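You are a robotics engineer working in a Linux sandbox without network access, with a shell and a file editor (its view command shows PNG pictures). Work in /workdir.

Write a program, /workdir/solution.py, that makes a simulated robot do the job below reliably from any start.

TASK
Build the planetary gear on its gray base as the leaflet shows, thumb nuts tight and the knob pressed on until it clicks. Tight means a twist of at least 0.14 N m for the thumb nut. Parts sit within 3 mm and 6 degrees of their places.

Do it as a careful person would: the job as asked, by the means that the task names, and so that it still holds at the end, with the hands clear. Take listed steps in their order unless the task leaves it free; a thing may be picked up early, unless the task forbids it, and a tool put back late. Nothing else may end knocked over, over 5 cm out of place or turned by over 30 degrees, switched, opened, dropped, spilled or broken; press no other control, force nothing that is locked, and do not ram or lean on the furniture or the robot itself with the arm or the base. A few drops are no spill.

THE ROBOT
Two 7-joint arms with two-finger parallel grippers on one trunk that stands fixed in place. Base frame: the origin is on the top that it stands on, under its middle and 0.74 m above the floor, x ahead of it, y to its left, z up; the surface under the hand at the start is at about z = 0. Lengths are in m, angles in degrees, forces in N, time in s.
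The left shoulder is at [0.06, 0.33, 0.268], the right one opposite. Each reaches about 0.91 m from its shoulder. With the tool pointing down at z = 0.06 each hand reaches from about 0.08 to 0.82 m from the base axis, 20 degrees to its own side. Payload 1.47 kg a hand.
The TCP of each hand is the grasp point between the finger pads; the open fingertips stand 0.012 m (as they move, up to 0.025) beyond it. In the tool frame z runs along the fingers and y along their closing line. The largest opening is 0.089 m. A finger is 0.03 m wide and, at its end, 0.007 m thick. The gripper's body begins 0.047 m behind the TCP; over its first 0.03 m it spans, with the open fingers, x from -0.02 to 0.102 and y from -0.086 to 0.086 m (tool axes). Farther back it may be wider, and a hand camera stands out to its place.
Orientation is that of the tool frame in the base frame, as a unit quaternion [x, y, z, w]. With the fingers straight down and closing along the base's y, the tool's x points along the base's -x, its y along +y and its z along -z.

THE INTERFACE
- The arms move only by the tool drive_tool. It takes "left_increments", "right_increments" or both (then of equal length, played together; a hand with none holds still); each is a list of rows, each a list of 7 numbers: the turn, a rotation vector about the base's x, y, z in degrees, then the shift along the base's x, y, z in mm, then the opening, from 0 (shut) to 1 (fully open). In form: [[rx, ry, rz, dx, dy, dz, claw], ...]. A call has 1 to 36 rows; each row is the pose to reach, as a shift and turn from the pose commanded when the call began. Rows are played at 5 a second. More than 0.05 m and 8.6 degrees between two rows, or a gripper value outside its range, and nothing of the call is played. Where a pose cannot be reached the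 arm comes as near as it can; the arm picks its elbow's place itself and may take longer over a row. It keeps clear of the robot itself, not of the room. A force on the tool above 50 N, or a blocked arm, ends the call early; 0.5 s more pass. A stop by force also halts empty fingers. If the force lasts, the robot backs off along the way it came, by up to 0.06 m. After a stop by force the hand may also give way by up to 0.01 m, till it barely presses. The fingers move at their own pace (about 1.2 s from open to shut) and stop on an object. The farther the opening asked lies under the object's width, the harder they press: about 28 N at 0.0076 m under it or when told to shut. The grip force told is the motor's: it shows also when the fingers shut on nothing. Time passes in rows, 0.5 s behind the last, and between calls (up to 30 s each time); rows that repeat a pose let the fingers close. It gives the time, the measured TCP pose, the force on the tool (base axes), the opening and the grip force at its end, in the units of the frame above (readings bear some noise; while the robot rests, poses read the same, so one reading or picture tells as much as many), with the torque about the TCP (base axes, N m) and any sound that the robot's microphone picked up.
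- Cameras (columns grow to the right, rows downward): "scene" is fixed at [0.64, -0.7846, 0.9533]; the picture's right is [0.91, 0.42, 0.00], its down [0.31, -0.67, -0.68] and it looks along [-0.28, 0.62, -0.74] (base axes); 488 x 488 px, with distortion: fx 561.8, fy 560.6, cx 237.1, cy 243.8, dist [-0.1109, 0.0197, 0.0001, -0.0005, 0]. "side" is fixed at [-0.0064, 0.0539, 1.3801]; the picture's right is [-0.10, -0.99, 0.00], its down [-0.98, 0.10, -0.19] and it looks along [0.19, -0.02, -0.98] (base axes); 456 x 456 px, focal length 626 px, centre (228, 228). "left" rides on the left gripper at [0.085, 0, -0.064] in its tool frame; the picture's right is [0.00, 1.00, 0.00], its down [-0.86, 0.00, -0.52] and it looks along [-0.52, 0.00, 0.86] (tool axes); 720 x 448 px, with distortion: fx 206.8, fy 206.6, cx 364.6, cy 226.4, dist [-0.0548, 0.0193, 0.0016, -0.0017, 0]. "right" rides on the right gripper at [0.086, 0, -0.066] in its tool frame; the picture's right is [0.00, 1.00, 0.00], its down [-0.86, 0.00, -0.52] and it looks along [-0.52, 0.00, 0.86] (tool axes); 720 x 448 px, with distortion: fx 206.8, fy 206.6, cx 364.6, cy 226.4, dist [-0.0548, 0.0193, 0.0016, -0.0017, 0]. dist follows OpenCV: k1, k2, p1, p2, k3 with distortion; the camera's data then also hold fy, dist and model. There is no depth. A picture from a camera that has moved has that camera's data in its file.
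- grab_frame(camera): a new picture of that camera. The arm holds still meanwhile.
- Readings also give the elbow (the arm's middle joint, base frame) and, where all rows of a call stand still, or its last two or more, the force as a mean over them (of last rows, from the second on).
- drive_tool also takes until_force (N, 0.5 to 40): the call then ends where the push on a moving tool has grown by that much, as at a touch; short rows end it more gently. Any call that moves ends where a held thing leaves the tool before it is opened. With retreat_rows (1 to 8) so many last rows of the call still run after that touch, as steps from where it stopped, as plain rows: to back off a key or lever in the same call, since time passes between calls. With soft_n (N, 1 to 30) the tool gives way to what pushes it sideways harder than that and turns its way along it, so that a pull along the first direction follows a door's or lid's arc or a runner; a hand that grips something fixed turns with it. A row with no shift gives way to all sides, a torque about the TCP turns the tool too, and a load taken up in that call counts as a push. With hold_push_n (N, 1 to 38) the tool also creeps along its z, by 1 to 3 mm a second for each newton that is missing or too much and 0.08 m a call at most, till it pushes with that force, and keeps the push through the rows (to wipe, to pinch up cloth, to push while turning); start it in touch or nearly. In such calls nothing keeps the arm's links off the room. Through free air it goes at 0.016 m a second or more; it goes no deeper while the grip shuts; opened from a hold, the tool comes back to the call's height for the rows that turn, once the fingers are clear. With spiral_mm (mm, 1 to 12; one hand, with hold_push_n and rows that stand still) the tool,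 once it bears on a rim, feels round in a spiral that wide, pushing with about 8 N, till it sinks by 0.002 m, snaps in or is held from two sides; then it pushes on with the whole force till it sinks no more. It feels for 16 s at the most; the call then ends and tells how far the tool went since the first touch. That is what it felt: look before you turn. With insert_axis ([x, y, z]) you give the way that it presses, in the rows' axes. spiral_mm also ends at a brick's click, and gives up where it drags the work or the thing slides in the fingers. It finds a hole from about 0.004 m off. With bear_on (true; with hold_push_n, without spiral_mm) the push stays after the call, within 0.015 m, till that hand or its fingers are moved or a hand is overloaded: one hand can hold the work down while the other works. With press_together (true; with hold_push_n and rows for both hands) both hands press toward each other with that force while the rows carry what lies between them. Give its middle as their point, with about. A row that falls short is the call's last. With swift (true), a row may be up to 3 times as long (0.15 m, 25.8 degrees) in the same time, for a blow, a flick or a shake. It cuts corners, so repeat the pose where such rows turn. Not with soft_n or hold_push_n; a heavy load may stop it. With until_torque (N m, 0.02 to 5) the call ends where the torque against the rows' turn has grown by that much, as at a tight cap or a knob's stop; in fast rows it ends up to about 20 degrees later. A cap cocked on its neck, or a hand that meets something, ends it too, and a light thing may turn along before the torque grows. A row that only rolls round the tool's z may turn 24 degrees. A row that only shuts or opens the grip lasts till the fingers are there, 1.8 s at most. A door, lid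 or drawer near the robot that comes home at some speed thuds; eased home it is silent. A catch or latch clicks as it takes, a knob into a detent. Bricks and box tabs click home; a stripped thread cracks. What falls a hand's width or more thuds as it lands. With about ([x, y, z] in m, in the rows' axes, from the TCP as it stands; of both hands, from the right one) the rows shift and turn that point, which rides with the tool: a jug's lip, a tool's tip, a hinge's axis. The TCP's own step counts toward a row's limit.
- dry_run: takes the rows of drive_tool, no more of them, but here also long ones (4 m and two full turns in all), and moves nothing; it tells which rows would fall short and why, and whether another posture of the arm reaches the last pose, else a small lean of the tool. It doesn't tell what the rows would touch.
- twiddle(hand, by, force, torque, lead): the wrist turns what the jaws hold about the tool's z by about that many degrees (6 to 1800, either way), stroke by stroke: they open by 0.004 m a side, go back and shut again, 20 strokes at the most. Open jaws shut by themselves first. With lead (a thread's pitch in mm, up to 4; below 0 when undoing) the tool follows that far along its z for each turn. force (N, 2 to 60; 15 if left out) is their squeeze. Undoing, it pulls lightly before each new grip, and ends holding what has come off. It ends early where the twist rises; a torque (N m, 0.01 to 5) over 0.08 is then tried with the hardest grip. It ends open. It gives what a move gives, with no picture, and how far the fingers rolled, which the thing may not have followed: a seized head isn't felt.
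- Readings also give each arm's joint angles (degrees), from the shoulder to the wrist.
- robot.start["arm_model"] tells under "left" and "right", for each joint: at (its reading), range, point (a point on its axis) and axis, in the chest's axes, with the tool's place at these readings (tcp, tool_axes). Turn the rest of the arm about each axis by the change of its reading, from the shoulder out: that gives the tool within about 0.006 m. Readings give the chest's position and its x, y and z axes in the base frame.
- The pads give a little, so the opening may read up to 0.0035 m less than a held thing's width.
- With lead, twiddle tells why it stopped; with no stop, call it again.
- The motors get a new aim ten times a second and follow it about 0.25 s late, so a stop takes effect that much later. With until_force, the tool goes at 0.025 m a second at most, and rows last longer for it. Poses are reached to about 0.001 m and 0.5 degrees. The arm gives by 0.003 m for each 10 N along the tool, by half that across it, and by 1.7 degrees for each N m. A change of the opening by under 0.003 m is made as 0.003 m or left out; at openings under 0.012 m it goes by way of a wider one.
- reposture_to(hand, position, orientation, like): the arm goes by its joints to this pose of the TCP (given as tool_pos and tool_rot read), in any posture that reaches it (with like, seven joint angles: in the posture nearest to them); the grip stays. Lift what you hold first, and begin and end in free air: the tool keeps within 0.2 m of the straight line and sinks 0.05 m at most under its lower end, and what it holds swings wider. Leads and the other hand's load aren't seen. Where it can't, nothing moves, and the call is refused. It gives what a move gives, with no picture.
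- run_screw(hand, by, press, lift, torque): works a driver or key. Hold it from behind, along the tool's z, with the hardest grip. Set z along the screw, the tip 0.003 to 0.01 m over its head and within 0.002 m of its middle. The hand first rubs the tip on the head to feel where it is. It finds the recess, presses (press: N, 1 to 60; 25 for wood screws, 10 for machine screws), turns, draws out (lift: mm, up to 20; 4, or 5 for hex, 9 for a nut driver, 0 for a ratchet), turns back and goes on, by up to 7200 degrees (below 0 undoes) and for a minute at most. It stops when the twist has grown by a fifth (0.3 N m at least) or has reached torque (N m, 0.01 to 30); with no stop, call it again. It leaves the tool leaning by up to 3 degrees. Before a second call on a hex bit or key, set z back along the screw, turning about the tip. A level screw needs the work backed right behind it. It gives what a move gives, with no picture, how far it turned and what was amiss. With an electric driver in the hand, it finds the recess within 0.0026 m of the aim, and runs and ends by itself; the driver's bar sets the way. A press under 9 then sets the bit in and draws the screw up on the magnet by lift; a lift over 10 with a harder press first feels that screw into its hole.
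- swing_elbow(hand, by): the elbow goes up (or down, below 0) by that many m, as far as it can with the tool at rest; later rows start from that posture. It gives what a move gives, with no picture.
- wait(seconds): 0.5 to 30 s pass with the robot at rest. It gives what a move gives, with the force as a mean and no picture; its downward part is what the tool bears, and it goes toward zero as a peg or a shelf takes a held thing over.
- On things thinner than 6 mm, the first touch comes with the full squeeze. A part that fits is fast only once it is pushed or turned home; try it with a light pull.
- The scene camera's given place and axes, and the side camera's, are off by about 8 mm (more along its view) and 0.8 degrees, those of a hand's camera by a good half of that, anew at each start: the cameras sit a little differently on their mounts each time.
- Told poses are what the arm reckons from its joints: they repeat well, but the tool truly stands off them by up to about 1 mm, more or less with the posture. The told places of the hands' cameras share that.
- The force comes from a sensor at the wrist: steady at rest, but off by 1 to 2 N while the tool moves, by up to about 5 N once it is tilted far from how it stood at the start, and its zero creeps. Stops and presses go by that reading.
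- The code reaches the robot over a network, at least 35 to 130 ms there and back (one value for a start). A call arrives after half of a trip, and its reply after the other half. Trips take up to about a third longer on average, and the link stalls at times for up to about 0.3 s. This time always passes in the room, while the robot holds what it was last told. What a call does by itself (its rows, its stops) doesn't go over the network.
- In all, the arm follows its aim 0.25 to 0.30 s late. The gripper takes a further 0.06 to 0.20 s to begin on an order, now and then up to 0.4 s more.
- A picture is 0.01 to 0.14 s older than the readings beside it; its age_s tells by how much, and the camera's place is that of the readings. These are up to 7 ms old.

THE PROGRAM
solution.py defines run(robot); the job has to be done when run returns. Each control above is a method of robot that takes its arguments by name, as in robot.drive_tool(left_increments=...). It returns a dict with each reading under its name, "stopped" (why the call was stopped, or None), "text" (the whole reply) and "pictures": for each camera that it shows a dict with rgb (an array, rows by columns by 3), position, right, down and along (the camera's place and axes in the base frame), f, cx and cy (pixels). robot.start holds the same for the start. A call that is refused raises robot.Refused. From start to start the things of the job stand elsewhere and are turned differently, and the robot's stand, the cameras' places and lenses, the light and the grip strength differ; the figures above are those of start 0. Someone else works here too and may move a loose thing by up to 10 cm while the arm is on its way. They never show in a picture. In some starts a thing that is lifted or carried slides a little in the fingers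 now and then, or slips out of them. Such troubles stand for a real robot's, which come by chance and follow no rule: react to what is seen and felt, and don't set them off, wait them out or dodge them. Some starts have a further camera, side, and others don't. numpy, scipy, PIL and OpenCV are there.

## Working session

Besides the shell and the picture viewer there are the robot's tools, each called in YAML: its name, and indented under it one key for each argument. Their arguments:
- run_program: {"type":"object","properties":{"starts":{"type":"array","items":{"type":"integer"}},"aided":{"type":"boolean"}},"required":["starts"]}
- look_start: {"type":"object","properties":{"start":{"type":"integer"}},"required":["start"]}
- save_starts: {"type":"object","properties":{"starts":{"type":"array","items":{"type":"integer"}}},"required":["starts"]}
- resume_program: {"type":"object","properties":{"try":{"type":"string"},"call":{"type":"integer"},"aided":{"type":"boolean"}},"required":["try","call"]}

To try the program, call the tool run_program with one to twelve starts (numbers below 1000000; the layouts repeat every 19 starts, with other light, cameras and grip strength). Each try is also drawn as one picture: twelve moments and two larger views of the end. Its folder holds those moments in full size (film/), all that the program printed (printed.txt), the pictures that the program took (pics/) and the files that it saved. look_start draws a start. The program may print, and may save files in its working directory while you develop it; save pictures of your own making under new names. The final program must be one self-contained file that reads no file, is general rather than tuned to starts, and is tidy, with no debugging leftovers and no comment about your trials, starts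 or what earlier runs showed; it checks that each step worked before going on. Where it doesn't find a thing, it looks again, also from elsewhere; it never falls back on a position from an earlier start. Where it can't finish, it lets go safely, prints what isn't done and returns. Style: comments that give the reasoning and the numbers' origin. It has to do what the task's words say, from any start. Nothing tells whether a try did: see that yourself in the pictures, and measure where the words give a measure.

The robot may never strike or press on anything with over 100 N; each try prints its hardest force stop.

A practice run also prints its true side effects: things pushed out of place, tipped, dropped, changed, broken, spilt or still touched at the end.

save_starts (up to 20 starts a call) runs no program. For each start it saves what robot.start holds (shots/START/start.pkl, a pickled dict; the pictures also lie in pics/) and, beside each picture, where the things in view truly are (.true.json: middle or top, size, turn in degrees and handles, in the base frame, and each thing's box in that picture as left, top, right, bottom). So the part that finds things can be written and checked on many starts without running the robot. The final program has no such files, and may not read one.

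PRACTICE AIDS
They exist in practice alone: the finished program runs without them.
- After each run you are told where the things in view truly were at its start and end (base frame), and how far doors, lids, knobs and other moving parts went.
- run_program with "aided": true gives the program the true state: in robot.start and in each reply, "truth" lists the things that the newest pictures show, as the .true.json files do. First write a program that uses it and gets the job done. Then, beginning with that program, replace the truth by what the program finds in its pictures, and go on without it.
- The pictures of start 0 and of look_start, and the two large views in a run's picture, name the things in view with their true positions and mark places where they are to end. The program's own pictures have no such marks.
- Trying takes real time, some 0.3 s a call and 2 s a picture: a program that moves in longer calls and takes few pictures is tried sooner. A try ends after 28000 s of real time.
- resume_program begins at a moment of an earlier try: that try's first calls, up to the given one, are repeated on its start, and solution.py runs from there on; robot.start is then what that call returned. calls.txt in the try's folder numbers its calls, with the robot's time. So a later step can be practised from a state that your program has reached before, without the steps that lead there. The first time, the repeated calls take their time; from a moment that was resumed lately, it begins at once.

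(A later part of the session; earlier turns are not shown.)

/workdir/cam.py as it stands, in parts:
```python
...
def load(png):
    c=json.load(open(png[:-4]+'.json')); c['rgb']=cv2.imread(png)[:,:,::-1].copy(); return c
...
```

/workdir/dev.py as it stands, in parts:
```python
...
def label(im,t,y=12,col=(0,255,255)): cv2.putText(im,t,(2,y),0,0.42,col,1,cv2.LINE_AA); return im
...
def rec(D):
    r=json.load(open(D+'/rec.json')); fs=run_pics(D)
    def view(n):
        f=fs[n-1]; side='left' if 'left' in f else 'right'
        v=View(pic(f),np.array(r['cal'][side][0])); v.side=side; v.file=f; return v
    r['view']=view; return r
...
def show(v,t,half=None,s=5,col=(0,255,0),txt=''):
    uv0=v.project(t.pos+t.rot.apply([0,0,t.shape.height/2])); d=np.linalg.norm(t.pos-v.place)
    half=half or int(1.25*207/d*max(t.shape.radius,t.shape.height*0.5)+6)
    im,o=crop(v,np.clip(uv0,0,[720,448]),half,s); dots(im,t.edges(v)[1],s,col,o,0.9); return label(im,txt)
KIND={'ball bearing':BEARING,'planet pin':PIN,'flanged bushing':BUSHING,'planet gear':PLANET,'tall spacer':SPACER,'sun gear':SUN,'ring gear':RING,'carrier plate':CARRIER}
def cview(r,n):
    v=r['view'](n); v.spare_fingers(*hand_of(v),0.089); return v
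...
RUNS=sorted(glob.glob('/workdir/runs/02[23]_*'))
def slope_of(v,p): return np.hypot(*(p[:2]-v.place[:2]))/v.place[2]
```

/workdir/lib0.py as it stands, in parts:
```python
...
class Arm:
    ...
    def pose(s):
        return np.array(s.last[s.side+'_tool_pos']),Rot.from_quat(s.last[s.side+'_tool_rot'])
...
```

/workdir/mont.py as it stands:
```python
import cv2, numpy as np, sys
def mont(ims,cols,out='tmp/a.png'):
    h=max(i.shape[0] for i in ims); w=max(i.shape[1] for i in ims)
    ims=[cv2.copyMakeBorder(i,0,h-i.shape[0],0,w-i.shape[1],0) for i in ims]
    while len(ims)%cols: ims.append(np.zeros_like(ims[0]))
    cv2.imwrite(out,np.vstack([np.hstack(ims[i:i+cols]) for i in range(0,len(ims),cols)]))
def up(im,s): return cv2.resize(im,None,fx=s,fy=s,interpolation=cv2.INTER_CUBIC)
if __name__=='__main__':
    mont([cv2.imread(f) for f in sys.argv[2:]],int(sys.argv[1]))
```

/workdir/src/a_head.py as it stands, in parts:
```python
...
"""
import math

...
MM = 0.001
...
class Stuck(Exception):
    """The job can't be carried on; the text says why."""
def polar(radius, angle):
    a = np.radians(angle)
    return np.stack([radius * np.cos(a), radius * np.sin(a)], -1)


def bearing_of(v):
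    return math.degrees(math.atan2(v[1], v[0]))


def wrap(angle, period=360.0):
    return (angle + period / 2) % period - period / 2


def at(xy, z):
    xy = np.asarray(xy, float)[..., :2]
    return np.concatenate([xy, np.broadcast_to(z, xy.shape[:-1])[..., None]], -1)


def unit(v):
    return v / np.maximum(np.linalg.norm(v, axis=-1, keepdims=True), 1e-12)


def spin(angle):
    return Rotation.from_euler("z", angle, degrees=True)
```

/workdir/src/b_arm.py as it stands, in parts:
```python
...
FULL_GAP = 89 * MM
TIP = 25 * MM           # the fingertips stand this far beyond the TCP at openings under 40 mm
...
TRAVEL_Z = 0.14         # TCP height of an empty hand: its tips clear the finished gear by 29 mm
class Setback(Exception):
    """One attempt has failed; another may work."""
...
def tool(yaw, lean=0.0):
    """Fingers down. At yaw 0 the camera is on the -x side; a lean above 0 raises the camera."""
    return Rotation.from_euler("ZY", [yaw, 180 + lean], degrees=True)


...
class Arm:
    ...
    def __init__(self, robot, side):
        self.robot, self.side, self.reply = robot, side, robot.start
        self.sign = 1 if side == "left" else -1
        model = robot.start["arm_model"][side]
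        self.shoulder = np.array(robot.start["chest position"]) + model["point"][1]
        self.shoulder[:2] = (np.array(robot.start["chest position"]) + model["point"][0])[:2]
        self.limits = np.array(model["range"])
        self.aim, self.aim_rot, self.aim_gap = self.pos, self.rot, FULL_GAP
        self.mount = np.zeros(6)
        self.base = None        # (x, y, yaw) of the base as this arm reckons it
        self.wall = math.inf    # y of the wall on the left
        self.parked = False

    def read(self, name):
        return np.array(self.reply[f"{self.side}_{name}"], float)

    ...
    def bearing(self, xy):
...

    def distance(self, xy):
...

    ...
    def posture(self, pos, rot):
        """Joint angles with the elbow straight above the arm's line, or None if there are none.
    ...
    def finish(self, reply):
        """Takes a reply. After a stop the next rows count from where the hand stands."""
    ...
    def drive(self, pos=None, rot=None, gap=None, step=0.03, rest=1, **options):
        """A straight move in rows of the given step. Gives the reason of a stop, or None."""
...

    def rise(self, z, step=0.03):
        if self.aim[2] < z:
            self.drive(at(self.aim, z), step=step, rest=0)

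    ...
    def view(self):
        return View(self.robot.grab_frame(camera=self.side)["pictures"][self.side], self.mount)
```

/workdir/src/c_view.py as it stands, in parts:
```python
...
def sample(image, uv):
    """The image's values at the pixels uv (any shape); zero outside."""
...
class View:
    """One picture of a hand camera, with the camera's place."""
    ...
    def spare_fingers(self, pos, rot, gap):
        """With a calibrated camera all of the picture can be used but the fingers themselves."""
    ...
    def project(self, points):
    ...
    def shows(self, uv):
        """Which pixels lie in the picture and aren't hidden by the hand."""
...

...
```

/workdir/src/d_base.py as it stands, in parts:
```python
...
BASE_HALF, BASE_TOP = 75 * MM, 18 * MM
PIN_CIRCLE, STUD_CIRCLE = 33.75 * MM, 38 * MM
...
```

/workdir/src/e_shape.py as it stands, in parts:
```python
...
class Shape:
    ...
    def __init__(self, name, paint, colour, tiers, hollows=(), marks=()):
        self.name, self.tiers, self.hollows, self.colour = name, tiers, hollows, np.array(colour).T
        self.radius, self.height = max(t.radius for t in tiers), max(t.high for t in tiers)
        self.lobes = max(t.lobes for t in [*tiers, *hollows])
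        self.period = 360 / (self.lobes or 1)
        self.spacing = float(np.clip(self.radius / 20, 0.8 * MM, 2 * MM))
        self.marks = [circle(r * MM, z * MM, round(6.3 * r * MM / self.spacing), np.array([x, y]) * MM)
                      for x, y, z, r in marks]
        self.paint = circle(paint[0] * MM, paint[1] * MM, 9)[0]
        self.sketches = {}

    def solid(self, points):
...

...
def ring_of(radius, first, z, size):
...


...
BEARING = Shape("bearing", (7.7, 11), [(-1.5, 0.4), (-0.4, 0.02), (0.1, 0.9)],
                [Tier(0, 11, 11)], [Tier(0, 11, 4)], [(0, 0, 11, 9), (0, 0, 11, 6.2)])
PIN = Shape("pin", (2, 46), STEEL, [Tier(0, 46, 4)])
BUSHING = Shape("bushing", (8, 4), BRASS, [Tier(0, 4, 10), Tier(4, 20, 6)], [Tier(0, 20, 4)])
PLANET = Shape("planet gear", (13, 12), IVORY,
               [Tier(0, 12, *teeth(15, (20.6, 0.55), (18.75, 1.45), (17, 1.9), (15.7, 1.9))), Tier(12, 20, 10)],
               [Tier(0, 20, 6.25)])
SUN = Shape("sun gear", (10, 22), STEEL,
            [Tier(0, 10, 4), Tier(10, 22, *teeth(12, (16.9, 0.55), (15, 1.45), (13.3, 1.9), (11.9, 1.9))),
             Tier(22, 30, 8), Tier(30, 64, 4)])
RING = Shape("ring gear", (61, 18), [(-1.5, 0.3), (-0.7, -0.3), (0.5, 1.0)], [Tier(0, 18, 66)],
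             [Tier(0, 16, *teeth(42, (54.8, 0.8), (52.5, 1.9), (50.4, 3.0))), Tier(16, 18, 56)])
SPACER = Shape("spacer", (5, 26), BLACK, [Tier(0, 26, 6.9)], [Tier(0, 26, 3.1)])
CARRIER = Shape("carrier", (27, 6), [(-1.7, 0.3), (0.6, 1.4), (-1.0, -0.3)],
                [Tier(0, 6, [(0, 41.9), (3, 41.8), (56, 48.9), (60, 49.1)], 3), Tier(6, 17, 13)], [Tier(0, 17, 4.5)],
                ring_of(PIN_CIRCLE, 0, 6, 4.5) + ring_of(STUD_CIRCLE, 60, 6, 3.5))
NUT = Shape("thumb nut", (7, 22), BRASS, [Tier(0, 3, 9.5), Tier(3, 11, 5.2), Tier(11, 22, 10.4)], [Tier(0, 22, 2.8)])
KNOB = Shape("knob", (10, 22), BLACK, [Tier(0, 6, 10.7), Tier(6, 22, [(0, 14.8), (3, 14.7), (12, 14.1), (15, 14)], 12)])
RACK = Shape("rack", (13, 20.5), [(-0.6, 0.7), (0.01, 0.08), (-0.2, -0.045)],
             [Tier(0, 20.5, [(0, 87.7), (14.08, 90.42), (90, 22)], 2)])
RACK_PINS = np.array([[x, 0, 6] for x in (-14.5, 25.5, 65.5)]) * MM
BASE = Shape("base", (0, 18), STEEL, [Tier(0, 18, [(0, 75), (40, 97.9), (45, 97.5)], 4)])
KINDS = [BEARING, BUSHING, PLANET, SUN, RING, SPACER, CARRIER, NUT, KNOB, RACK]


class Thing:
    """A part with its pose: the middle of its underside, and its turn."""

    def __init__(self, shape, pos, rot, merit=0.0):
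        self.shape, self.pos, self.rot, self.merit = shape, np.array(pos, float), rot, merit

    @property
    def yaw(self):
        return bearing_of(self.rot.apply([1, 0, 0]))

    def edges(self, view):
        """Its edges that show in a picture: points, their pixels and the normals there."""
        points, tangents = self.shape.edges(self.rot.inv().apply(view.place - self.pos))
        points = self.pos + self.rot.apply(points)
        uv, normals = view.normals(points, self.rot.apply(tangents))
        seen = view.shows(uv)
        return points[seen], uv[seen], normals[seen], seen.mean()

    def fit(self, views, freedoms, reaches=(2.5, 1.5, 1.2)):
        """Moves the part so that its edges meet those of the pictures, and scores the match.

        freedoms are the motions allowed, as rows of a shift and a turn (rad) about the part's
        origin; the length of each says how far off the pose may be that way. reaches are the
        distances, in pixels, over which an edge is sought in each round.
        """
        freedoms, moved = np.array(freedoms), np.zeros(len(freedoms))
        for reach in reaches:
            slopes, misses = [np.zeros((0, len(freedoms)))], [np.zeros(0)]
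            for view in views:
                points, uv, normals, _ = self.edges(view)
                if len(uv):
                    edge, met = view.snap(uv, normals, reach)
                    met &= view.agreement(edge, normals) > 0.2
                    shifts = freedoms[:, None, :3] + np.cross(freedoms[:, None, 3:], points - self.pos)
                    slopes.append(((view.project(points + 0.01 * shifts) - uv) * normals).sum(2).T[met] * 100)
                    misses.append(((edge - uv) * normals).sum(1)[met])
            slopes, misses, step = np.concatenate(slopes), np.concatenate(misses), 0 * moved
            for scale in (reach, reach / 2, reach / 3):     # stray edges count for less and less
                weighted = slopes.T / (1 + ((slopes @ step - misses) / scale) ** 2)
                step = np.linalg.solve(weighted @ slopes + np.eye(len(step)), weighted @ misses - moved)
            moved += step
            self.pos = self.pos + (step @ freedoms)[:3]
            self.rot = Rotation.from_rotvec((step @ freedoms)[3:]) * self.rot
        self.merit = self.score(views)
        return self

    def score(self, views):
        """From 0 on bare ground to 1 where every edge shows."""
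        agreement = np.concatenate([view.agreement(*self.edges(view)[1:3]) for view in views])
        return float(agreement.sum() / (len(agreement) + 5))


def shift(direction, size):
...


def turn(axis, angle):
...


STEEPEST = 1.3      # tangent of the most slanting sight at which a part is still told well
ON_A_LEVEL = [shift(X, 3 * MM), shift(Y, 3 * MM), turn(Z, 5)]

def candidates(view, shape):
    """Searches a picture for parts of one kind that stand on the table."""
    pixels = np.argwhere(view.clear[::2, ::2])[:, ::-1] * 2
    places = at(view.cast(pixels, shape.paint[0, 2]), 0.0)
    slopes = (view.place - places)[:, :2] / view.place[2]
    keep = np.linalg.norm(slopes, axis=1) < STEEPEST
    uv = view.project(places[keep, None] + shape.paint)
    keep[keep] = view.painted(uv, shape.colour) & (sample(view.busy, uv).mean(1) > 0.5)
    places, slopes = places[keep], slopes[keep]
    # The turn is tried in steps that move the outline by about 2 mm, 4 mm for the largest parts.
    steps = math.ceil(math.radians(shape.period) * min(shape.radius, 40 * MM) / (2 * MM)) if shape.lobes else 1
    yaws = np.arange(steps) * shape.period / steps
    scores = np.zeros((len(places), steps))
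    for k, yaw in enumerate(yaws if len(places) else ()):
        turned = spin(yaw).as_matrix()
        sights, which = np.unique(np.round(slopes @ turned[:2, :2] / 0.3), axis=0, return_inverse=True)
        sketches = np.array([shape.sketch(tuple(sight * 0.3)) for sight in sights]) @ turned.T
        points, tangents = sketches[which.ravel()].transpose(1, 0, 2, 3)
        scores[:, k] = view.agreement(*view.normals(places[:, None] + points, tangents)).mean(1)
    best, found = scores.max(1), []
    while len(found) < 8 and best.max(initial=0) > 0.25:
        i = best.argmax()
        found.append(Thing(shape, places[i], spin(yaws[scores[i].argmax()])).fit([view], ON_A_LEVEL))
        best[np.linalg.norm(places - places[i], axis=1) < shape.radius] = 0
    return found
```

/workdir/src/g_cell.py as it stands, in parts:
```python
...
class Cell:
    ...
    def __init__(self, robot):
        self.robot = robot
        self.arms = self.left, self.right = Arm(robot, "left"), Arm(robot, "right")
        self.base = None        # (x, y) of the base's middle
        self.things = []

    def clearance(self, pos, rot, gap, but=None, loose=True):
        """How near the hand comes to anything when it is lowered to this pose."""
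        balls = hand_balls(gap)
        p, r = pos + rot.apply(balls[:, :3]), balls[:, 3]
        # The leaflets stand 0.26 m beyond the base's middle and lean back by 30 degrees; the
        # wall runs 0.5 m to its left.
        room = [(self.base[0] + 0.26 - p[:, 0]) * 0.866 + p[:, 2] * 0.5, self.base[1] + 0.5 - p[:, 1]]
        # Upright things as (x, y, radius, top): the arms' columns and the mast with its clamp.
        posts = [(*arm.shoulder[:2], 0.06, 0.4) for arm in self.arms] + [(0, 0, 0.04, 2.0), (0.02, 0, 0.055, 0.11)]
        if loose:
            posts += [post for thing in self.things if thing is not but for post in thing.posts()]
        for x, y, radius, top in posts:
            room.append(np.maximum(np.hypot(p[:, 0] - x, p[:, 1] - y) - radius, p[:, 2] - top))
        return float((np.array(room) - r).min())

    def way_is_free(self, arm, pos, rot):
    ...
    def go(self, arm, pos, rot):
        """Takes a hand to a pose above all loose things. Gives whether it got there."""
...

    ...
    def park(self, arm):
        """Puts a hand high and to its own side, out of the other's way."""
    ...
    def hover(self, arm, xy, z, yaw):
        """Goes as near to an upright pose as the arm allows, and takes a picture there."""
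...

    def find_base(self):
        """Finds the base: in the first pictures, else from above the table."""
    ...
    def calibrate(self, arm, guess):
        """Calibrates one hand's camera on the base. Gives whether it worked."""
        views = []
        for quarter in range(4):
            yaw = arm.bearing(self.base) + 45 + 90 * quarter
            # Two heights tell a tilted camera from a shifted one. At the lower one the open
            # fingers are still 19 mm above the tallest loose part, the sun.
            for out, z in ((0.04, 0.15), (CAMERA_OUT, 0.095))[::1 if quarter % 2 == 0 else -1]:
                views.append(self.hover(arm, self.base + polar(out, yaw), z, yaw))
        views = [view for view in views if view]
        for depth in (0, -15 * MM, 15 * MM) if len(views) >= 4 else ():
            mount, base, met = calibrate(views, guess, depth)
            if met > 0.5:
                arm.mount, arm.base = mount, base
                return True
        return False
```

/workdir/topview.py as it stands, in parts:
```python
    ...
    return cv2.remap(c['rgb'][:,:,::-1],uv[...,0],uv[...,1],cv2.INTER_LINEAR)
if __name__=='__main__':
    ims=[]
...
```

```bash
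cd /workdir; python3 - <<'EOF'
p='src/e_shape.py'; s=open(p).read()
a=s.index("class Thing:"); b=s.index("    def fit(self")
s=s[:a]+'''class Thing:
    """A part with its pose: the middle of its underside, and its turn. It stands among others that may hide it."""

    def __init__(self, shape, pos, rot, among=()):
        self.shape, self.pos, self.rot, self.among = shape, np.array(pos, float), rot, among
        self.merit = 0.0

    @property
    def yaw(self):
        return bearing_of(self.rot.apply(X))

    def within(self, pos, rot):
        """The same part in the frame that has this pose."""
        return Thing(self.shape, rot.inv().apply(self.pos - pos), rot.inv() * self.rot)

    def out_of(self, pos, rot):
        """The same part, so far given in the frame that has this pose, in the outer frame."""
        return Thing(self.shape, pos + rot.apply(self.pos), rot * self.rot)

    def posts(self):
        """Upright cylinders (x, y, radius, top) that enclose it."""
        points = self.pos + self.rot.apply(self.shape.posts[:, :3])
        return np.c_[points[:, :2], self.shape.posts[:, 3], points[:, 2]]

    def hides(self, points, eye):
        sights = points[:, None] + unit(eye - points)[:, None] * np.arange(1, 90, 2)[:, None] * MM - self.pos
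        sights = sights @ self.rot.as_matrix()
        inside = (np.abs(sights[..., :2]) < self.shape.radius).all(-1) & (sights[..., 2] < self.shape.height)
        inside[inside] = self.shape.solid(sights[inside])
        return inside.any(1)

    def edges(self, view):
        """Its edges that show in a picture: points, their pixels, the normals there, and their share of all."""
        points, tangents = self.shape.edges(self.rot.inv().apply(view.place - self.pos))
        points = self.pos + self.rot.apply(points)
        uv, normals = view.normals(points, self.rot.apply(tangents))
        seen = view.shows(uv)
        for other in self.among:
            seen[seen] = ~other.hides(points[seen], view.place)
        return points[seen], uv[seen], normals[seen], seen.mean()

'''+s[b:]
s=s.replace('''        self.sketches = {}
''','''        self.posts = np.array([(0, 0, t.high, t.radius) for t in tiers])
        self.sketches = {}
''')
s=s.replace('''KINDS = [''','''RING.posts = np.c_[polar(58, np.arange(0, 360, 10)), [(18, 8.5)] * 36] * MM
RACK.posts = np.array([(x, 0, 20.5, 24) for x in np.linspace(-72, 72, 9)]) * MM
BASE.posts = np.array([(0, 0, 18, 85)] + ring_of(STUD_CIRCLE, 60, 57, 3)) * MM
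KINDS = [''')
s=s.replace('''def candidates(view, shape):
    """Searches a picture for parts of one kind that stand on the table."""
    pixels = np.argwhere(view.clear[::2, ::2])[:, ::-1] * 2
''','''def candidates(view, shape, allowed):
    """Searches a picture for parts of one kind that stand on the table, at the places allowed."""
    stride = 4 if shape is RACK else 2
    pixels = np.argwhere(view.clear[::stride, ::stride])[:, ::-1] * stride
''')
s=s.replace("    keep = np.linalg.norm(slopes, axis=1) < STEEPEST\n","    keep = (np.linalg.norm(slopes, axis=1) < STEEPEST) & allowed(places)\n")
s=s.replace('''        found.append(Thing(shape, places[i], spin(yaws[scores[i].argmax()])).fit([view], ON_A_LEVEL))
''','''        thing = Thing(shape, places[i], spin(yaws[scores[i].argmax()]))
        found.append(thing.fit([view], ON_A_LEVEL, (stride + 0.5, 2, 1.2)))
''')
s=s.replace("STEEPEST = 1.3 ","STEEPEST = 1.2 ")
open(p,'w').write(s)

p='src/b_arm.py'; s=open(p).read()
s=s.replace('''    def rise(self''','''    def steer(self, pos, rot, **options):
        """Like drive, but adds what the arm fell short by last time: friction holds it back alike on a like way."""
        return self.drive(pos + self.aim - self.pos, self.aim_rot * self.rot.inv() * rot, **options)

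    def rise(self''')
s=s.replace('''        return View(self.robot.grab_frame(camera=self.side)["pictures"][self.side], self.mount)
''','''        view = View(self.robot.grab_frame(camera=self.side)["pictures"][self.side], self.mount)
        if self.base is not None:
            view.spare_fingers(self.pos, self.rot, self.gap)
        return view
''')
s=s.replace("self.base = None        # (x, y, yaw) of the base as this arm reckons it","self.base = None        # the base as this arm reckons it")
open(p,'w').write(s)

p='src/g_cell.py'; s=open(p).read()
s=s.replace('''        self.things = []
''','''        self.things = []        # what stands loose on the table
        self.seated = []        # the parts built in, in the base's frame
        self.racked = [0, 1, 2]     # which of the rack's holes still have a pin
''')
s=s.replace('''            posts += [post for thing in self.things if thing is not but for post in thing.posts()]
        for x, y, radius, top in posts:
            room.append(np.maximum(np.hypot(p[:, 0] - x, p[:, 1] - y) - radius, p[:, 2] - top))
        return float((np.array(room) - r).min())
''','''            posts += [post for thing in self.things + self.built(self.left) if thing is not but for post in thing.posts()]
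        x, y, radius, top = np.transpose(posts)[..., None]
        room += list(np.maximum(np.hypot(p[:, 0] - x, p[:, 1] - y) - radius, p[:, 2] - top))
        return float((np.array(room) - r).min())

    def built(self, arm):
        """The base with all that is built on it, where this arm reckons them to be."""
        return [arm.base] + [thing.out_of(arm.base.pos, arm.base.rot) for thing in self.seated]
''')
s=s.replace("arm.mount, arm.base = mount, base\n","arm.mount, arm.base = mount, Thing(BASE, at(base, 0.0), spin(base[2]))\n")
s+='''
    def on_table(self, places):
        """Which places lie beside the base and short of the table's far end."""
        local = self.left.base.rot.inv().apply(places - self.left.base.pos)
        return (np.abs(local[:, :2]).max(1) > BASE_HALF) & (places[:, 0] < self.base[0] + 0.42)

    def note(self, view, kinds):
        """Brings the list of loose things up to date with a picture."""
        def strength(thing):
            return thing.merit - LEAST_MERIT.get(thing.shape, 0.55)

        def plain_sight(thing):
            slope = np.linalg.norm((thing.pos - view.place)[:2]) / view.place[2]
            return slope < 0.7 and thing.edges(view)[3] > 0.9

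        found = [thing for shape in kinds for thing in candidates(view, shape, self.on_table)]
        found = [thing for thing in found if strength(thing) > 0 and thing.edges(view)[3] > 0.6]
        for thing in found:     # a slanting sight flatters: any long outline then fits
            thing.rank = strength(thing) - 0.2 * np.linalg.norm((thing.pos - view.place)[:2]) / view.place[2]
        kept = [thing for thing in self.things if thing.shape is not PIN and not (thing.shape in kinds and plain_sight(thing))]
        # The same thing, seen anew from nearer, replaces its older self.
        self.things = []
        for thing in sorted(found + kept, key=lambda thing: -thing.rank):
            if not any(overlap(thing, other) for other in self.things):
                self.things.append(thing)
        racks = [thing for thing in self.things if thing.shape is RACK]
        for rack in racks[:1]:
            if rack in found:
                rack.rot = max((rack.rot, spin(180) * rack.rot),
                               key=lambda rot: sum(pin.score([view]) for pin in self.pins(Thing(RACK, rack.pos, rot))))
            self.things += self.pins(rack)

    def pins(self, rack):
        pins = [Thing(PIN, rack.pos + rack.rot.apply(RACK_PINS[hole]), rack.rot, [rack]) for hole in self.racked]
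        for pin, hole in zip(pins, self.racked):
            pin.hole, pin.rank = hole, 0.0
        return pins

    def survey(self, shift=0.0):
        """Looks over the table round the base, with the right hand where the left one doesn't reach."""
        spots = [(x + shift, self.base[1] + y + shift) for k, y in enumerate((-0.41, -0.19, 0.03, 0.25))
                 for x in (0.185, 0.345, 0.5)[::-1 if k % 2 else 1]]
        for arm in (self.right, self.left):
            for xy in spots:
                if (arm is self.left) == (self.left.distance(xy) < 0.62 and xy[1] > -0.15):
                    view = self.hover(arm, xy, 0.15, 0)
                    if view:
                        self.note(view, KINDS)


# Below these scores an outline is taken for chance. Teeth and bare steel show less clearly than the rest.
LEAST_MERIT = {SUN: 0.36, PLANET: 0.42, RING: 0.4}


def overlap(one, other):
    a, b = one.posts(), other.posts()
    return (np.linalg.norm(a[:, None, :2] - b[:, :2], axis=2) < 0.7 * (a[:, None, 2] + b[:, 2])).any()
'''
open(p,'w').write(s)
EOF
cat > src/h_job.py <<'EOF'


# ---------------------------------------------------------------------------------------------
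# Taking parts and setting them in
# ---------------------------------------------------------------------------------------------

Handling = namedtuple("Handling", "tip width entry release seat")
# In mm: how high the fingertips hold a part and how wide it is there; then the heights of its
# underside where it first meets the gear, where the fingers have to let go, and where it belongs.
HANDLING = {shape: Handling(*np.array(sizes) * MM) for shape, sizes in {
    BEARING: (5.5, 22, 18, 13.3, 11.5), PIN: (32, 8, 18, 6, 6), BUSHING: (10, 12, 52, 18, 18),
    PLANET: (13.5, 20, 52, 22, 22), SUN: (50, 8, 24, 12, 12), RING: (7, 17, 34, 27.5, 18),
    SPACER: (18, 14, 57, 20.5, 18), CARRIER: (8, 26, 76, 44, 44), NUT: (14, 21, 56.3, 56.3, 50),
    KNOB: (13, 29.3, 76, 66, 64)}.items()}
CARRY_Z = 0.16      # TCP height with a part: the sun, which hangs lowest, then clears all by 21 mm


def grips(shape, lean):
    """The ways to hold a kind of part from above, each as the part's pose in the tool frame."""
    # A leaning pad holds near its lower corner, so that the corner needs no room below the hold.
    hold = np.array([math.copysign(11 * MM, -lean) if lean else 0, 0, TIP])
    z = HANDLING[shape].tip + 4 * MM * abs(math.sin(math.radians(lean)))
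    if shape is RING:   # by its wall, at a gap: the inner pad then rests evenly on two teeth
        ways = [(polar(57.5 * MM, a), a + side) for a in np.arange(42) * shape.period for side in (-90, 90)]
    else:
        ways = [((0, 0), yaw) for yaw in range(0, 360, 15)]
    part = Thing(shape, (0, 0, 0), spin(0))
    return [part.within(at(xy, z) - tool(yaw, lean).apply(hold), tool(yaw, lean)) for xy, yaw in ways]


def tool_for(held, pos, rot):
    """The pose of the tool that puts a held part at this pose."""
    turned = rot * held.rot.inv()
    return pos - turned.apply(held.pos), turned


class Builder(Cell):
    """Fetches the parts one by one and builds them in."""

    def __init__(self, robot):
        super().__init__(robot)
        self.tries = 0

    def best(self, arm, ways, gap, but=None):
        """Of several (held part, its pos, its rot), the one with the most room for the hand, or None.

        Among equally roomy ones the wrist stays mid-range; after a setback another one is favoured.
        """
        rated = []
        for way in ways:
            pos, rot = tool_for(*way)
            off = wrap(bearing_of(rot.apply(Y)) - 90 - arm.bearing(pos) - 180 - (0, 70, -70, 130, -130)[self.tries % 5])
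            rated.append((min(self.clearance(pos, rot, gap, but), 8 * MM) - abs(off) * 0.015 * MM, len(rated), pos, rot))
        for merit, k, pos, rot in sorted(rated, reverse=True):
            if merit > -5 * MM and all(arm.posture(at(pos, z), spin(a) * rot) is not None
                                       for z, a in ((pos[2], -5), (CARRY_Z, 5))):
                return ways[k]
        return None

    def plan(self, thing):
        """An arm and a grip for a loose part: if it can be, an upright hand that also reaches the base."""
        gap = HANDLING[thing.shape].width + 14 * MM
        for leans in ((0,), (15, -15), (30, -30)):
            for arm in self.arms:
                ways = [(held, thing.pos, thing.rot) for lean in leans for held in grips(thing.shape, lean)]
                way = self.best(arm, ways, gap, thing)
                if way:
                    return arm, way[0], leans == (0,) and arm.distance(self.base) < 0.63
        return None

    def known(self, shape, near=None):
        """The loose part of a kind that is surest, or the one at a place."""
        things = [thing for thing in self.things if thing.shape is shape]
        if near is not None:
            things = [thing for thing in things if np.linalg.norm((thing.pos - near)[:2]) < 12 * MM]
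        return max(things, key=lambda thing: thing.rank, default=None)

    def fetch(self, shape):
        """Picks up a part of this kind. Gives the arm, the part in the tool frame, and whether it can go straight in."""
        how = HANDLING[shape]
        if not self.known(shape):
            self.survey(0.03 * (self.tries % 3 - 1))
        thing = self.known(shape)
        if not thing:
            raise Setback("none was found")
        plan = self.plan(thing)
        if not plan:
            self.things.remove(thing)
            raise Setback("no hand can get at it")
        arm, held, direct = plan
        pos, rot = tool_for(held, thing.pos, thing.rot)
        if not self.go(arm, at(pos, TRAVEL_Z), rot):
            raise Setback("the arm can't get there")
        # Things may have been moved meanwhile, so the part and its neighbours are looked for anew.
        above = arm.view()
        self.things.remove(thing)
        self.note(above, KINDS if shape is PIN else KINDS[:-1])
        thing = self.known(shape, thing.pos)
        if not thing:
            raise Setback("it is no longer where it was seen")
        ways = [(other, thing.pos, thing.rot) for other in grips(shape, math.degrees(math.asin(rot.apply(X)[2])))]
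        way = self.best(arm, [way for way in ways if (tool_for(*way)[1] * rot.inv()).magnitude() < 0.3
                              and np.linalg.norm((tool_for(*way)[0] - pos)[:2]) < 25 * MM], how.width + 14 * MM, thing)
        if not way:
            raise Setback("something now stands in the way")
        held = way[0]
        pos, rot = tool_for(*way)
        # A last look with the fingertips 15 mm above the part.
        arm.drive(pos + Z * (shape.height - how.tip + 15 * MM), rot, how.width + 14 * MM, step=0.015, rest=2)
        near, before = arm.view(), thing.pos
        thing.fit([near], ON_A_LEVEL)
        if thing.merit < 0.6 * LEAST_MERIT.get(shape, 0.55) or np.linalg.norm(thing.pos - before) > 3 * MM:
            raise Setback("it is no longer where it was seen")
        if arm.steer(*tool_for(held, thing.pos, thing.rot), step=0.005, until_force=5):
            raise Setback("the fingers met something on their way down")
        arm.drive(gap=0.0, rest=1)
        if abs(arm.gap - how.width) > 2.5 * MM:
            arm.drive(gap=how.width + 14 * MM)
            raise Setback("the fingers didn't close on it")
        self.things.remove(thing)
        if shape is PIN:
            self.racked.remove(thing.hole)
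        # The pads have centred it between them; along them it is where it stood.
        wanted, held = held, thing.within(arm.pos, arm.rot)
        held.pos[1] = wanted.pos[1]
        self.inspect(arm, held, "closed")
        arm.rise(arm.aim[2] + 20 * MM, step=0.005)
        arm.rise(CARRY_Z, step=0.02)
        self.inspect(arm, held, "lifted")
        return arm, held, direct

    def inspect(self, arm, held, when):
        """Looks how a part sits in the fingers."""
        thing = held.out_of(arm.pos, arm.rot)
        x, y, z = arm.rot.as_matrix().T
        pivot = np.cross(y, thing.pos - arm.pos - z * 20 * MM) * math.radians(3)
        thing.fit([arm.view()], [shift(x, 2 * MM), shift(y, 0.5 * MM), shift(z, 2 * MM), turn(Z, 3), turn(x, 1),
                                 turn(y, 3) + shift(pivot, 1)], (4, 3, 2, 1.5, 1.2))
        seen = thing.within(arm.pos, arm.rot)
        seen.merit = thing.merit
        return seen

    def bring(self, arm, held, pos, rots, gap):
        """Carries a part to above a place, in the one of the turns that leaves the hand most room."""
        way = self.best(arm, [(held, pos, rot) for rot in rots], gap)
        if not way or not self.go(arm, at(tool_for(*way)[0], CARRY_Z), tool_for(*way)[1]):
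            raise Setback("the arm can't get there")
        return way[2]

    def lower(self, arm, held, pos, rot, **options):
        """Steers the held part to a pose. Gives the reason of a stop, or None."""
        return arm.steer(*tool_for(held, pos, rot), **options)

    def let_go(self, arm, held):
        arm.drive(gap=arm.gap + 7 * MM)
        arm.rise(arm.aim[2] + held.shape.height - HANDLING[held.shape].tip + 5 * MM, step=0.01)
        arm.drive(at(arm.aim, max(arm.aim[2], TRAVEL_Z)), rest=0)

    def set_down(self, arm, held):
        """Stands a part on free table that the left hand reaches upright."""
        posts = np.concatenate([thing.posts() for thing in self.things + self.built(arm)])
        places = [at((x, self.base[1] + y), 0.0) for x in np.arange(0.15, 0.5, 0.02) for y in np.arange(-0.3, 0.3, 0.02)]
        places = [p for p in places if 0.3 < self.left.distance(p) < 0.55]
        places.sort(key=lambda p: -(np.linalg.norm(posts[:, :2] - p[:2], axis=1) - posts[:, 2]).min())
        for pos in places:
            rots = [spin(yaw) for yaw in range(0, 360, 30)]
            if self.best(arm, [(held, pos, rot) for rot in rots], arm.gap + 7 * MM):
                rot = self.bring(arm, held, pos, rots, arm.gap + 7 * MM)
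                self.lower(arm, held, pos + Z * 8 * MM, rot, step=0.02)
                self.lower(arm, held, pos - Z * 3 * MM, rot, step=0.002, until_force=2)
                thing = held.out_of(arm.pos, arm.rot)
                thing.pos[2], thing.rot, thing.rank = 0.0, spin(thing.yaw), 1.0
                self.let_go(arm, held)
                self.things.append(thing)
                return
        raise Stuck("there is no free place to set a part down")

    def set_in(self, arm, held, xy, yaw):
        """Lowers a part onto its place on the base, feeling for it where it catches. Gives the part as it then is."""
        shape, how = held.shape, HANDLING[held.shape]
        place = arm.base.pos + arm.base.rot.apply(at(xy, 0.0))
        period = shape.period if yaw is not None else 15
        rots = [arm.base.rot * spin((yaw or 0) + a) for a in np.arange(0, 359, period)]
        rot = self.bring(arm, held, at(place, how.release), rots, arm.gap + 7 * MM)
        self.lower(arm, held, at(place, max(how.entry + 12 * MM, 30 * MM)), rot, step=0.02)
        seen = self.inspect(arm, held, "over")
        if shape is RING:
            held = seen
        self.lower(arm, held, at(place, how.entry + 7 * MM), rot, step=0.005)
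        self.lower(arm, held, at(place, how.entry + 3 * MM), rot, step=0.005)
        x, y = (unit(at(arm.rot.apply(axis), 0.0)) for axis in (X, Y))
        offsets = [(0, 0, 0), (1, 0, 0), (-1, 0, 0), (0, 0, 1), (0, 0, -1), (0, 1, 0), (0, -1, 0), (2, 0, 0), (-2, 0, 0),
                   (3, 0, 0), (-3, 0, 0), (4, 0, 0), (-4, 0, 0)]
        beyond = 6 * MM if shape is NUT else MM if how.release == how.seat else 0
        for along, across, twist in offsets:
            if twist and yaw is None:
                continue
            aside = place + (along * x + across * y) * (0.6 if shape is CARRIER else 1.1) * MM
            turned = spin(twist * math.degrees(0.6 * MM / shape.radius)) * rot
            if along or across or twist:
                z = held.out_of(arm.pos, arm.rot).pos[2]
                arm.rise(arm.aim[2] + 3 * MM, step=0.003)
                self.lower(arm, held, at(aside, z + 2 * MM), turned)
            self.lower(arm, held, at(aside, how.release - beyond), turned, step=0.003, until_force=4)
            thing = held.out_of(arm.pos, arm.rot)
            if thing.pos[2] < how.release + 1.2 * MM:
                return thing
        raise Stuck(f"the {shape.name} doesn't go in")

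    def check(self, arm, shape, xy, yaw):
        """Looks whether a part sits in its place; if so it is entered as built in."""
        thing = Thing(shape, at(xy, HANDLING[shape].seat), spin(yaw)).out_of(arm.base.pos, arm.base.rot)
        thing.among = self.built(arm)
        arm.drive(gap=FULL_GAP)
        thing.fit([arm.view()], [shift(Z, 3 * MM), turn(Z, 3), shift(X, 0.02 * MM), shift(Y, 0.02 * MM)])
        seen = thing.within(arm.base.pos, arm.base.rot)
        seen.merit = thing.merit
        self.seated.append(Thing(shape, at(xy, HANDLING[shape].seat), spin(seen.yaw)))
        return seen

    def tighten(self, arm, place):
        """Runs a nut down its stud and proves its twist."""
        rolled = 0.0
        for _ in range(6):
            reply = self.robot.twiddle(hand=arm.side, by=1800, lead=1, torque=0.28, force=15)
            arm.finish(reply)
            arm.aim, arm.aim_rot, arm.aim_gap = arm.pos, arm.rot, arm.gap
            rolled += reply["fingers rolled"]
            z = max(56.3 - rolled / 360, 50) * MM + HANDLING[NUT].tip + TIP
            arm.drive(at(place, z), tool(arm.yaw))
            if reply["stopped"] or rolled > 2000:
                arm.drive(gap=0.0)
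                before = arm.read("ft_torque")[2]
                arm.drive(rot=spin(-3) * arm.aim_rot)
                if arm.read("ft_torque")[2] > 0.17:
                    return
        raise Stuck("a thumb nut doesn't get tight")

    def press(self, arm, held):
        for force in (22, 30, 38):
            arm.drive(arm.aim - Z * 10 * MM, step=0.002, until_force=force)
            if "snap" in str(arm.reply.get("heard")):
                return
        raise Stuck("the knob doesn't click")

    def phase(self, shape):
        """The turn on the base at which a part's teeth or holes fit, or None for a round part."""
        planets = [thing.yaw for thing in self.seated if thing.shape is PLANET]
        mean = np.angle(np.exp(15j * np.radians(planets)).sum(), deg=True) / 15
        return {PLANET: mean, SUN: -mean * 15 / 12, RING: mean * 15 / 42, CARRIER: 0.0}.get(shape)

    def build_in(self, shape, xy):
        for self.tries in range(12):
            try:
                arm, held, direct = self.fetch(shape)
                if not direct:
                    self.set_down(arm, held)
                    continue
                thing = self.set_in(arm, held, xy, self.phase(shape))
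                if shape is NUT:
                    self.tighten(arm, arm.base.pos + arm.base.rot.apply(at(xy, 0.0)))
                if shape is KNOB:
                    self.press(arm, held)
                self.let_go(arm, held)
                self.check(arm, shape, xy, thing.yaw - arm.base.yaw)
                return
            except Setback as why:
                print(f"{shape.name}: {why}; trying again")
                for arm in self.arms:
                    arm.rise(TRAVEL_Z)
                    if arm.aim_gap < FULL_GAP:
                        arm.drive(gap=FULL_GAP)
        raise Stuck(f"a {shape.name} could not be built in")

    def prepare(self):
        guess = self.find_base()
        for arm in self.arms:
            if not self.calibrate(arm, guess):
                raise Stuck(f"the {arm.side} camera could not be calibrated")
            self.base, guess = self.left.base.pos[:2], (*arm.base.pos[:2], arm.base.yaw)
        self.survey()


MIDDLE = [np.zeros(2)]
PIN_HOLES, STUDS = list(polar(PIN_CIRCLE, [0, 120, 240])), list(polar(STUD_CIRCLE, [60, 180, 300]))
LEAFLET = [(shape, xy) for shape, places in (
    (BEARING, MIDDLE), (PIN, PIN_HOLES), (BUSHING, PIN_HOLES), (PLANET, PIN_HOLES), (SUN, MIDDLE), (RING, MIDDLE),
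    (SPACER, STUDS), (CARRIER, MIDDLE), (NUT, STUDS), (KNOB, MIDDLE)) for xy in places]


def run(robot):
    builder = Builder(robot)
    try:
        builder.prepare()
        for shape, xy in LEAFLET:
            builder.build_in(shape, xy)
        print("The planetary gear is built.")
    except (Stuck, Setback) as why:
        print(f"Stopped: {why}. Not done:", ", ".join(shape.name for shape, _ in LEAFLET[len(builder.seated):]))
    for arm in builder.arms:
        builder.park(arm)
EOF
sed -i 's/^import math$/import math\nfrom collections import namedtuple/' src/a_head.py
cat > tmp/t11.py <<'EOF'
import os,sys; os.chdir('/workdir'); sys.path.insert(0,'.')
from dev import *
import collections
from multiprocessing import Pool
def job(D):
    r=rec(D); st=pickle.load(open('shots/0/start.pkl','rb'))
    class R: start=st
    c=Builder(R); t0=time.time()
    for arm in c.arms: b=r['cal'][arm.side][1]; arm.base=Thing(BASE,at(b,0.0),spin(b[2]))
    c.base=c.left.base.pos[:2]; c.left.wall=c.base[1]+0.49
    for n in r['survey']+[x[0] for x in r['close']][::2]: c.note(cview(r,n),KINDS)
    o=D[-7:]+' %.0fs '%(time.time()-t0)
    for sh in KINDS+[PIN]:
        T=[t for t in c.things if t.shape is sh]; tr=[x['centre'] for x in r['truth'] if KIND[x['name']] is sh]
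        o+=' '+sh.name[:4]+':'+','.join('%.0f'%(t.merit*100)+('!' if tr and min(np.hypot(*(t.pos-x)[:2]) for x in tr)>0.007 else '') for t in T)
    t0=time.time(); P=[(t,c.plan(t)) for t in c.things if t.shape is not RACK]
    o+='\n    plans %.1fs '%((time.time()-t0)/len(P))+' '.join(t.shape.name[:4]+':'+('NONE' if not p else p[0].side[0]+('' if p[2] else '-relay')) for t,p in P if not p or p[0].side!='left' or not p[2])
    return o
cv2.setNumThreads(1)
with Pool(2) as p: print('\n'.join(p.map(job,RUNS)))
EOF
time OMP_NUM_THREADS=1 python3 tmp/t11.py
```

```text
_start2 13s  bear:74 bush:87,72,63 plan:80,72,53 sun :55 ring:67 spac:90,86,73 carr:84 thum:76,74,65 knob:77 rack:89 pin:0,0,0
    plans 0.0s plan:l-relay
_start4 13s  bear:94 bush:76,73 plan:78,67,48 sun :51 ring:69 spac:86,80,75 carr:79 thum:68,77,76,69 knob:73 rack:78 pin:0,0,0
    plans 0.0s plan:r spac:r
_start6 12s  bear:85 bush:82,80,80 plan:80,76,72 sun :72 ring:70 spac:80,87,84 carr:85 thum:84,79 knob:72 rack:62 pin:0,0,0
    plans 0.0s plan:r plan:r sun :l-relay bush:r knob:NONE
_start9 12s  bear:77 bush:88,73,70 plan:71,70,63 sun :49 ring:70 spac:88,83,81 carr:83 thum:88,89,80 knob:72 rack:62 pin:0!,0!,0!
    plans 0.0s thum:r-relay plan:r-relay plan:r-relay
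start20 11s  bear:79 bush:85,79,75 plan:79,71,69 sun :66 ring:69 spac:78,84,80 carr:80 thum:89,78,73 knob:89 rack:82 pin:0,0,0
    plans 0.0s bush:r bush:NONE
start22 12s  bear:75 bush:75,68,67 plan:71,60,58 sun :59 ring:67 spac:90,84,56 carr:84 thum:85,83,72 knob:71 rack:64 pin:0,0!,0!
    plans 0.0s thum:r plan:l-relay
start24 13s  bear:94 bush:74,71,72 plan:73,72,59 sun : ring:62 spac:89,85,83 carr:85 thum:83,81,79 knob:63 rack:92 pin:0,0,0
    plans 0.0s bear:l-relay spac:r-relay
start25 11s  bear:82 bush:84,77,82 plan:77,81,71 sun :74 ring:67 spac:87,79,85 carr:85 thum:84,78 knob:74 rack:81 pin:0,0,0
    plans 0.0s plan:r plan:r sun :l-relay bush:r knob:NONE
start26 11s  bear:80 bush:73,67 plan:66,74,56 sun :57 ring:69 spac:90,87,77 carr:84 thum:88,82,80,72 knob:89 rack:89 pin:0,0,0
    plans 0.0s thum:r bear:NONE
start27 10s  bear:95 bush:77,82,73 plan:77,74,53 sun :51 ring:69 spac:87,81,87 carr:81 thum:91,85,80 knob:76 rack:66 pin:0!,0!,0!
    plans 0.0s bear:r plan:l-relay bush:l-relay plan:r
start30 11s  bear:85 bush:72,68 plan:72,63,67 sun :49 ring:67 spac:79,83,85 carr:84 thum:87,77,81,68 knob:71 rack:68 pin:0,0,0!
    plans 0.0s 
start37 11s  bear:82 bush:79,77,70 plan:72,68,44 sun :67 ring:69 spac:80,78,84 carr:81 thum:87,84,84 knob:70 rack:90 pin:0,0,0
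    plans 0.0s 
real	1m14.770s
user	2m17.691s
sys	0m5.828s
```

```bash
cd /workdir; cat > tmp/t12.py <<'EOF'
import os,sys; os.chdir('/workdir'); sys.path.insert(0,'.')
from dev import *
import collections
from multiprocessing import Pool
def cell(D):
    r=rec(D); st=pickle.load(open('shots/0/start.pkl','rb'))
    class R: start=st
    c=Builder(R)
    for arm in c.arms: b=r['cal'][arm.side][1]; arm.base=Thing(BASE,at(b,0.0),spin(b[2]))
    c.base=c.left.base.pos[:2]; c.left.wall=c.base[1]+0.49
    return r,c
def job(D):
    r,c=cell(D); col=collections.defaultdict(list); o=''
    V=[cview(r,n) for n in r['survey']]
    for v in V: c.note(v,KINDS)
    for t in c.things:
        if t.shape in (NUT,BUSHING,KNOB,RACK):
            tb=min(np.hypot(*(t.pos-x['centre'])[:2]) for x in r['truth'] if x['name']=='flanged bushing')<0.008
            for v in V:
                if slope_of(v,t.pos)<1 and t.edges(v)[3]>0.9: col[t.shape.name,bool(tb)].append(np.median(sample(v.tone,v.project(t.pos+t.shape.paint)),0)-v.table)
        if t.shape is RACK: continue
        p=c.plan(t)
        if not p or not p[2]:
            why=[]
            for arm in c.arms:
                W=[tool_for(h,t.pos,t.rot) for h in grips(t.shape,0)]
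                why.append((round(arm.distance(t.pos),3),sum(arm.posture(*w) is not None for w in W),round(max(c.clearance(*w,0.035,t) for w in W)*1000)))
            o+='%s %s %s %s %s\n'%(D[-7:],t.shape.name,np.round(t.pos[:2],3),'NONE' if not p else p[0].side,why)
    return o,col
if __name__=='__main__':
  cv2.setNumThreads(1)
  with Pool(2) as p: res=p.map(job,RUNS)
  print(''.join(o for o,_ in res)); col=collections.defaultdict(list)
  for _,cc in res:
    for k in cc: col[k]+=cc[k]
  for k in col: print(k,len(col[k]),np.round(np.percentile(col[k],[0,5,50,95,100],axis=0).T,2).tolist())
EOF
time OMP_NUM_THREADS=1 python3 tmp/t12.py
```

```text
_start2 planet gear [0.131 0.262] left [(0.098, 0, -23), (0.596, 23, -23)]
_start6 sun gear [ 0.161 -0.285] left [(0.624, 23, -14), (0.11, 0, -14)]
_start6 knob [ 0.642 -0.304] NONE [(0.861, 0, -65), (0.583, 23, -65)]
_start9 thumb nut [0.243 0.234] right [(0.207, 0, 21), (0.593, 23, 21)]
_start9 planet gear [0.176 0.375] right [(0.125, 0, -5), (0.715, 23, -5)]
_start9 planet gear [0.189 0.228] right [(0.164, 0, 33), (0.572, 23, 33)]
start20 bushing [ 0.599 -0.181] NONE [(0.743, 0, -28), (0.559, 23, -28)]
start22 planet gear [0.1   0.025] left [(0.307, 23, -18), (0.357, 23, -18)]
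start24 bearing [0.064 0.074] left [(0.256, 23, -18), (0.404, 23, -18)]
start24 spacer [0.112 0.136] right [(0.201, 0, 38), (0.469, 23, 38)]
start25 sun gear [ 0.161 -0.285] left [(0.623, 23, -14), (0.111, 0, -14)]
start25 knob [ 0.642 -0.304] NONE [(0.86, 0, -63), (0.582, 23, -63)]
start26 bearing [ 0.581 -0.167] NONE [(0.72, 0, -15), (0.546, 23, -15)]
start27 planet gear [0.085 0.074] left [(0.257, 23, -7), (0.405, 23, -7)]
start27 bushing [ 0.095 -0.04 ] left [(0.371, 23, -16), (0.292, 23, -16)]

('rack', False) 27 [[-0.13, 0.15, 0.33, 0.37, 0.38], [0.01, 0.02, 0.03, 0.04, 0.04], [-0.12, -0.09, -0.08, -0.05, -0.05]]
('knob', False) 18 [[-1.2, -1.18, -0.8, -0.58, -0.5], [0.0, 0.0, 0.01, 0.02, 0.02], [-0.0, 0.0, 0.01, 0.02, 0.03]]
('thumb nut', True) 11 [[-0.96, -0.9, -0.08, 0.2, 0.2], [0.01, 0.01, 0.1, 0.23, 0.24], [-0.6, -0.57, -0.19, -0.03, 0.0]]
('thumb nut', False) 78 [[-0.93, -0.64, -0.37, 0.23, 0.56], [0.0, 0.11, 0.21, 0.23, 0.23], [-0.9, -0.88, -0.79, -0.63, -0.04]]
('bushing', True) 59 [[-1.07, -0.97, -0.61, 0.17, 0.37], [-0.0, 0.1, 0.27, 0.31, 0.34], [-0.81, -0.71, -0.61, -0.4, -0.13]]
real	0m46.172s
user	1m22.408s
sys	0m4.863s
```

```bash
cd /workdir; cat > tmp/t13.py <<'EOF'
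import os,sys; os.chdir('/workdir'); sys.path.insert(0,'.'); sys.path.insert(0,'tmp')
from t12 import *
ims=[]
for D in (RUNS[1],RUNS[8],RUNS[10]):
    r,c=cell(D); V=[cview(r,n) for n in r['survey']+[x[0] for x in r['close']][::2]]
    for x in r['truth']:
        if x['name']=='flanged bushing':
            for v in V:
                if slope_of(v,np.array(x['centre']))>1.3: continue
                near=lambda P:np.hypot(*(P-x['centre'])[:,:2].T)<0.012
                a=max(candidates(v,NUT,near),key=lambda t:t.merit,default=None); b=max(candidates(v,BUSHING,near),key=lambda t:t.merit,default=None)
                if a and a.merit>0.62: ims+=[label(cv2.resize(show(v,t,s=6),(200,200),interpolation=cv2.INTER_AREA),'%s %.2f'%(t.shape.name,t.merit)) for t in (a,b) if t]
for D in (RUNS[3],RUNS[5],RUNS[9]):
    r,c=cell(D); V=[cview(r,n) for n in r['survey']+[x[0] for x in r['close']][::2]]
    T=[(v,t) for v in V for t in candidates(v,RACK,c.on_table) if t.merit>0.55]
    print([('%.2f %.2f %.2f'%(t.merit,slope_of(v,t.pos),t.edges(v)[3]),np.round(t.pos[:2],3).tolist()) for v,t in T])
    ims+=[label(cv2.resize(show(v,t,s=2),(200,200),interpolation=cv2.INTER_AREA),'%.2f'%t.merit) for v,t in T[:3]]
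mont(ims,8)
EOF
python3 tmp/t13.py
```

```text
[('0.89 0.50 1.00', [0.432, 0.18]), ('0.79 1.02 0.84', [0.431, 0.179]), ('0.79 0.52 1.00', [0.43, 0.18]), ('0.62 0.23 1.00', [0.43, 0.21])]
[('0.67 1.20 0.68', [0.412, 0.013]), ('0.90 0.47 1.00', [0.418, -0.01]), ('0.63 1.15 0.73', [0.42, -0.019]), ('0.78 0.54 1.00', [0.416, -0.01]), ('0.72 1.18 1.00', [0.416, -0.01]), ('0.64 0.12 1.00', [0.425, -0.036])]
[('0.77 0.53 1.00', [0.339, -0.141]), ('0.82 0.95 0.94', [0.339, -0.145]), ('0.90 0.35 1.00', [0.338, -0.145]), ('0.93 0.90 0.85', [0.338, -0.146]), ('0.66 0.09 1.00', [0.341, -0.159])]
```

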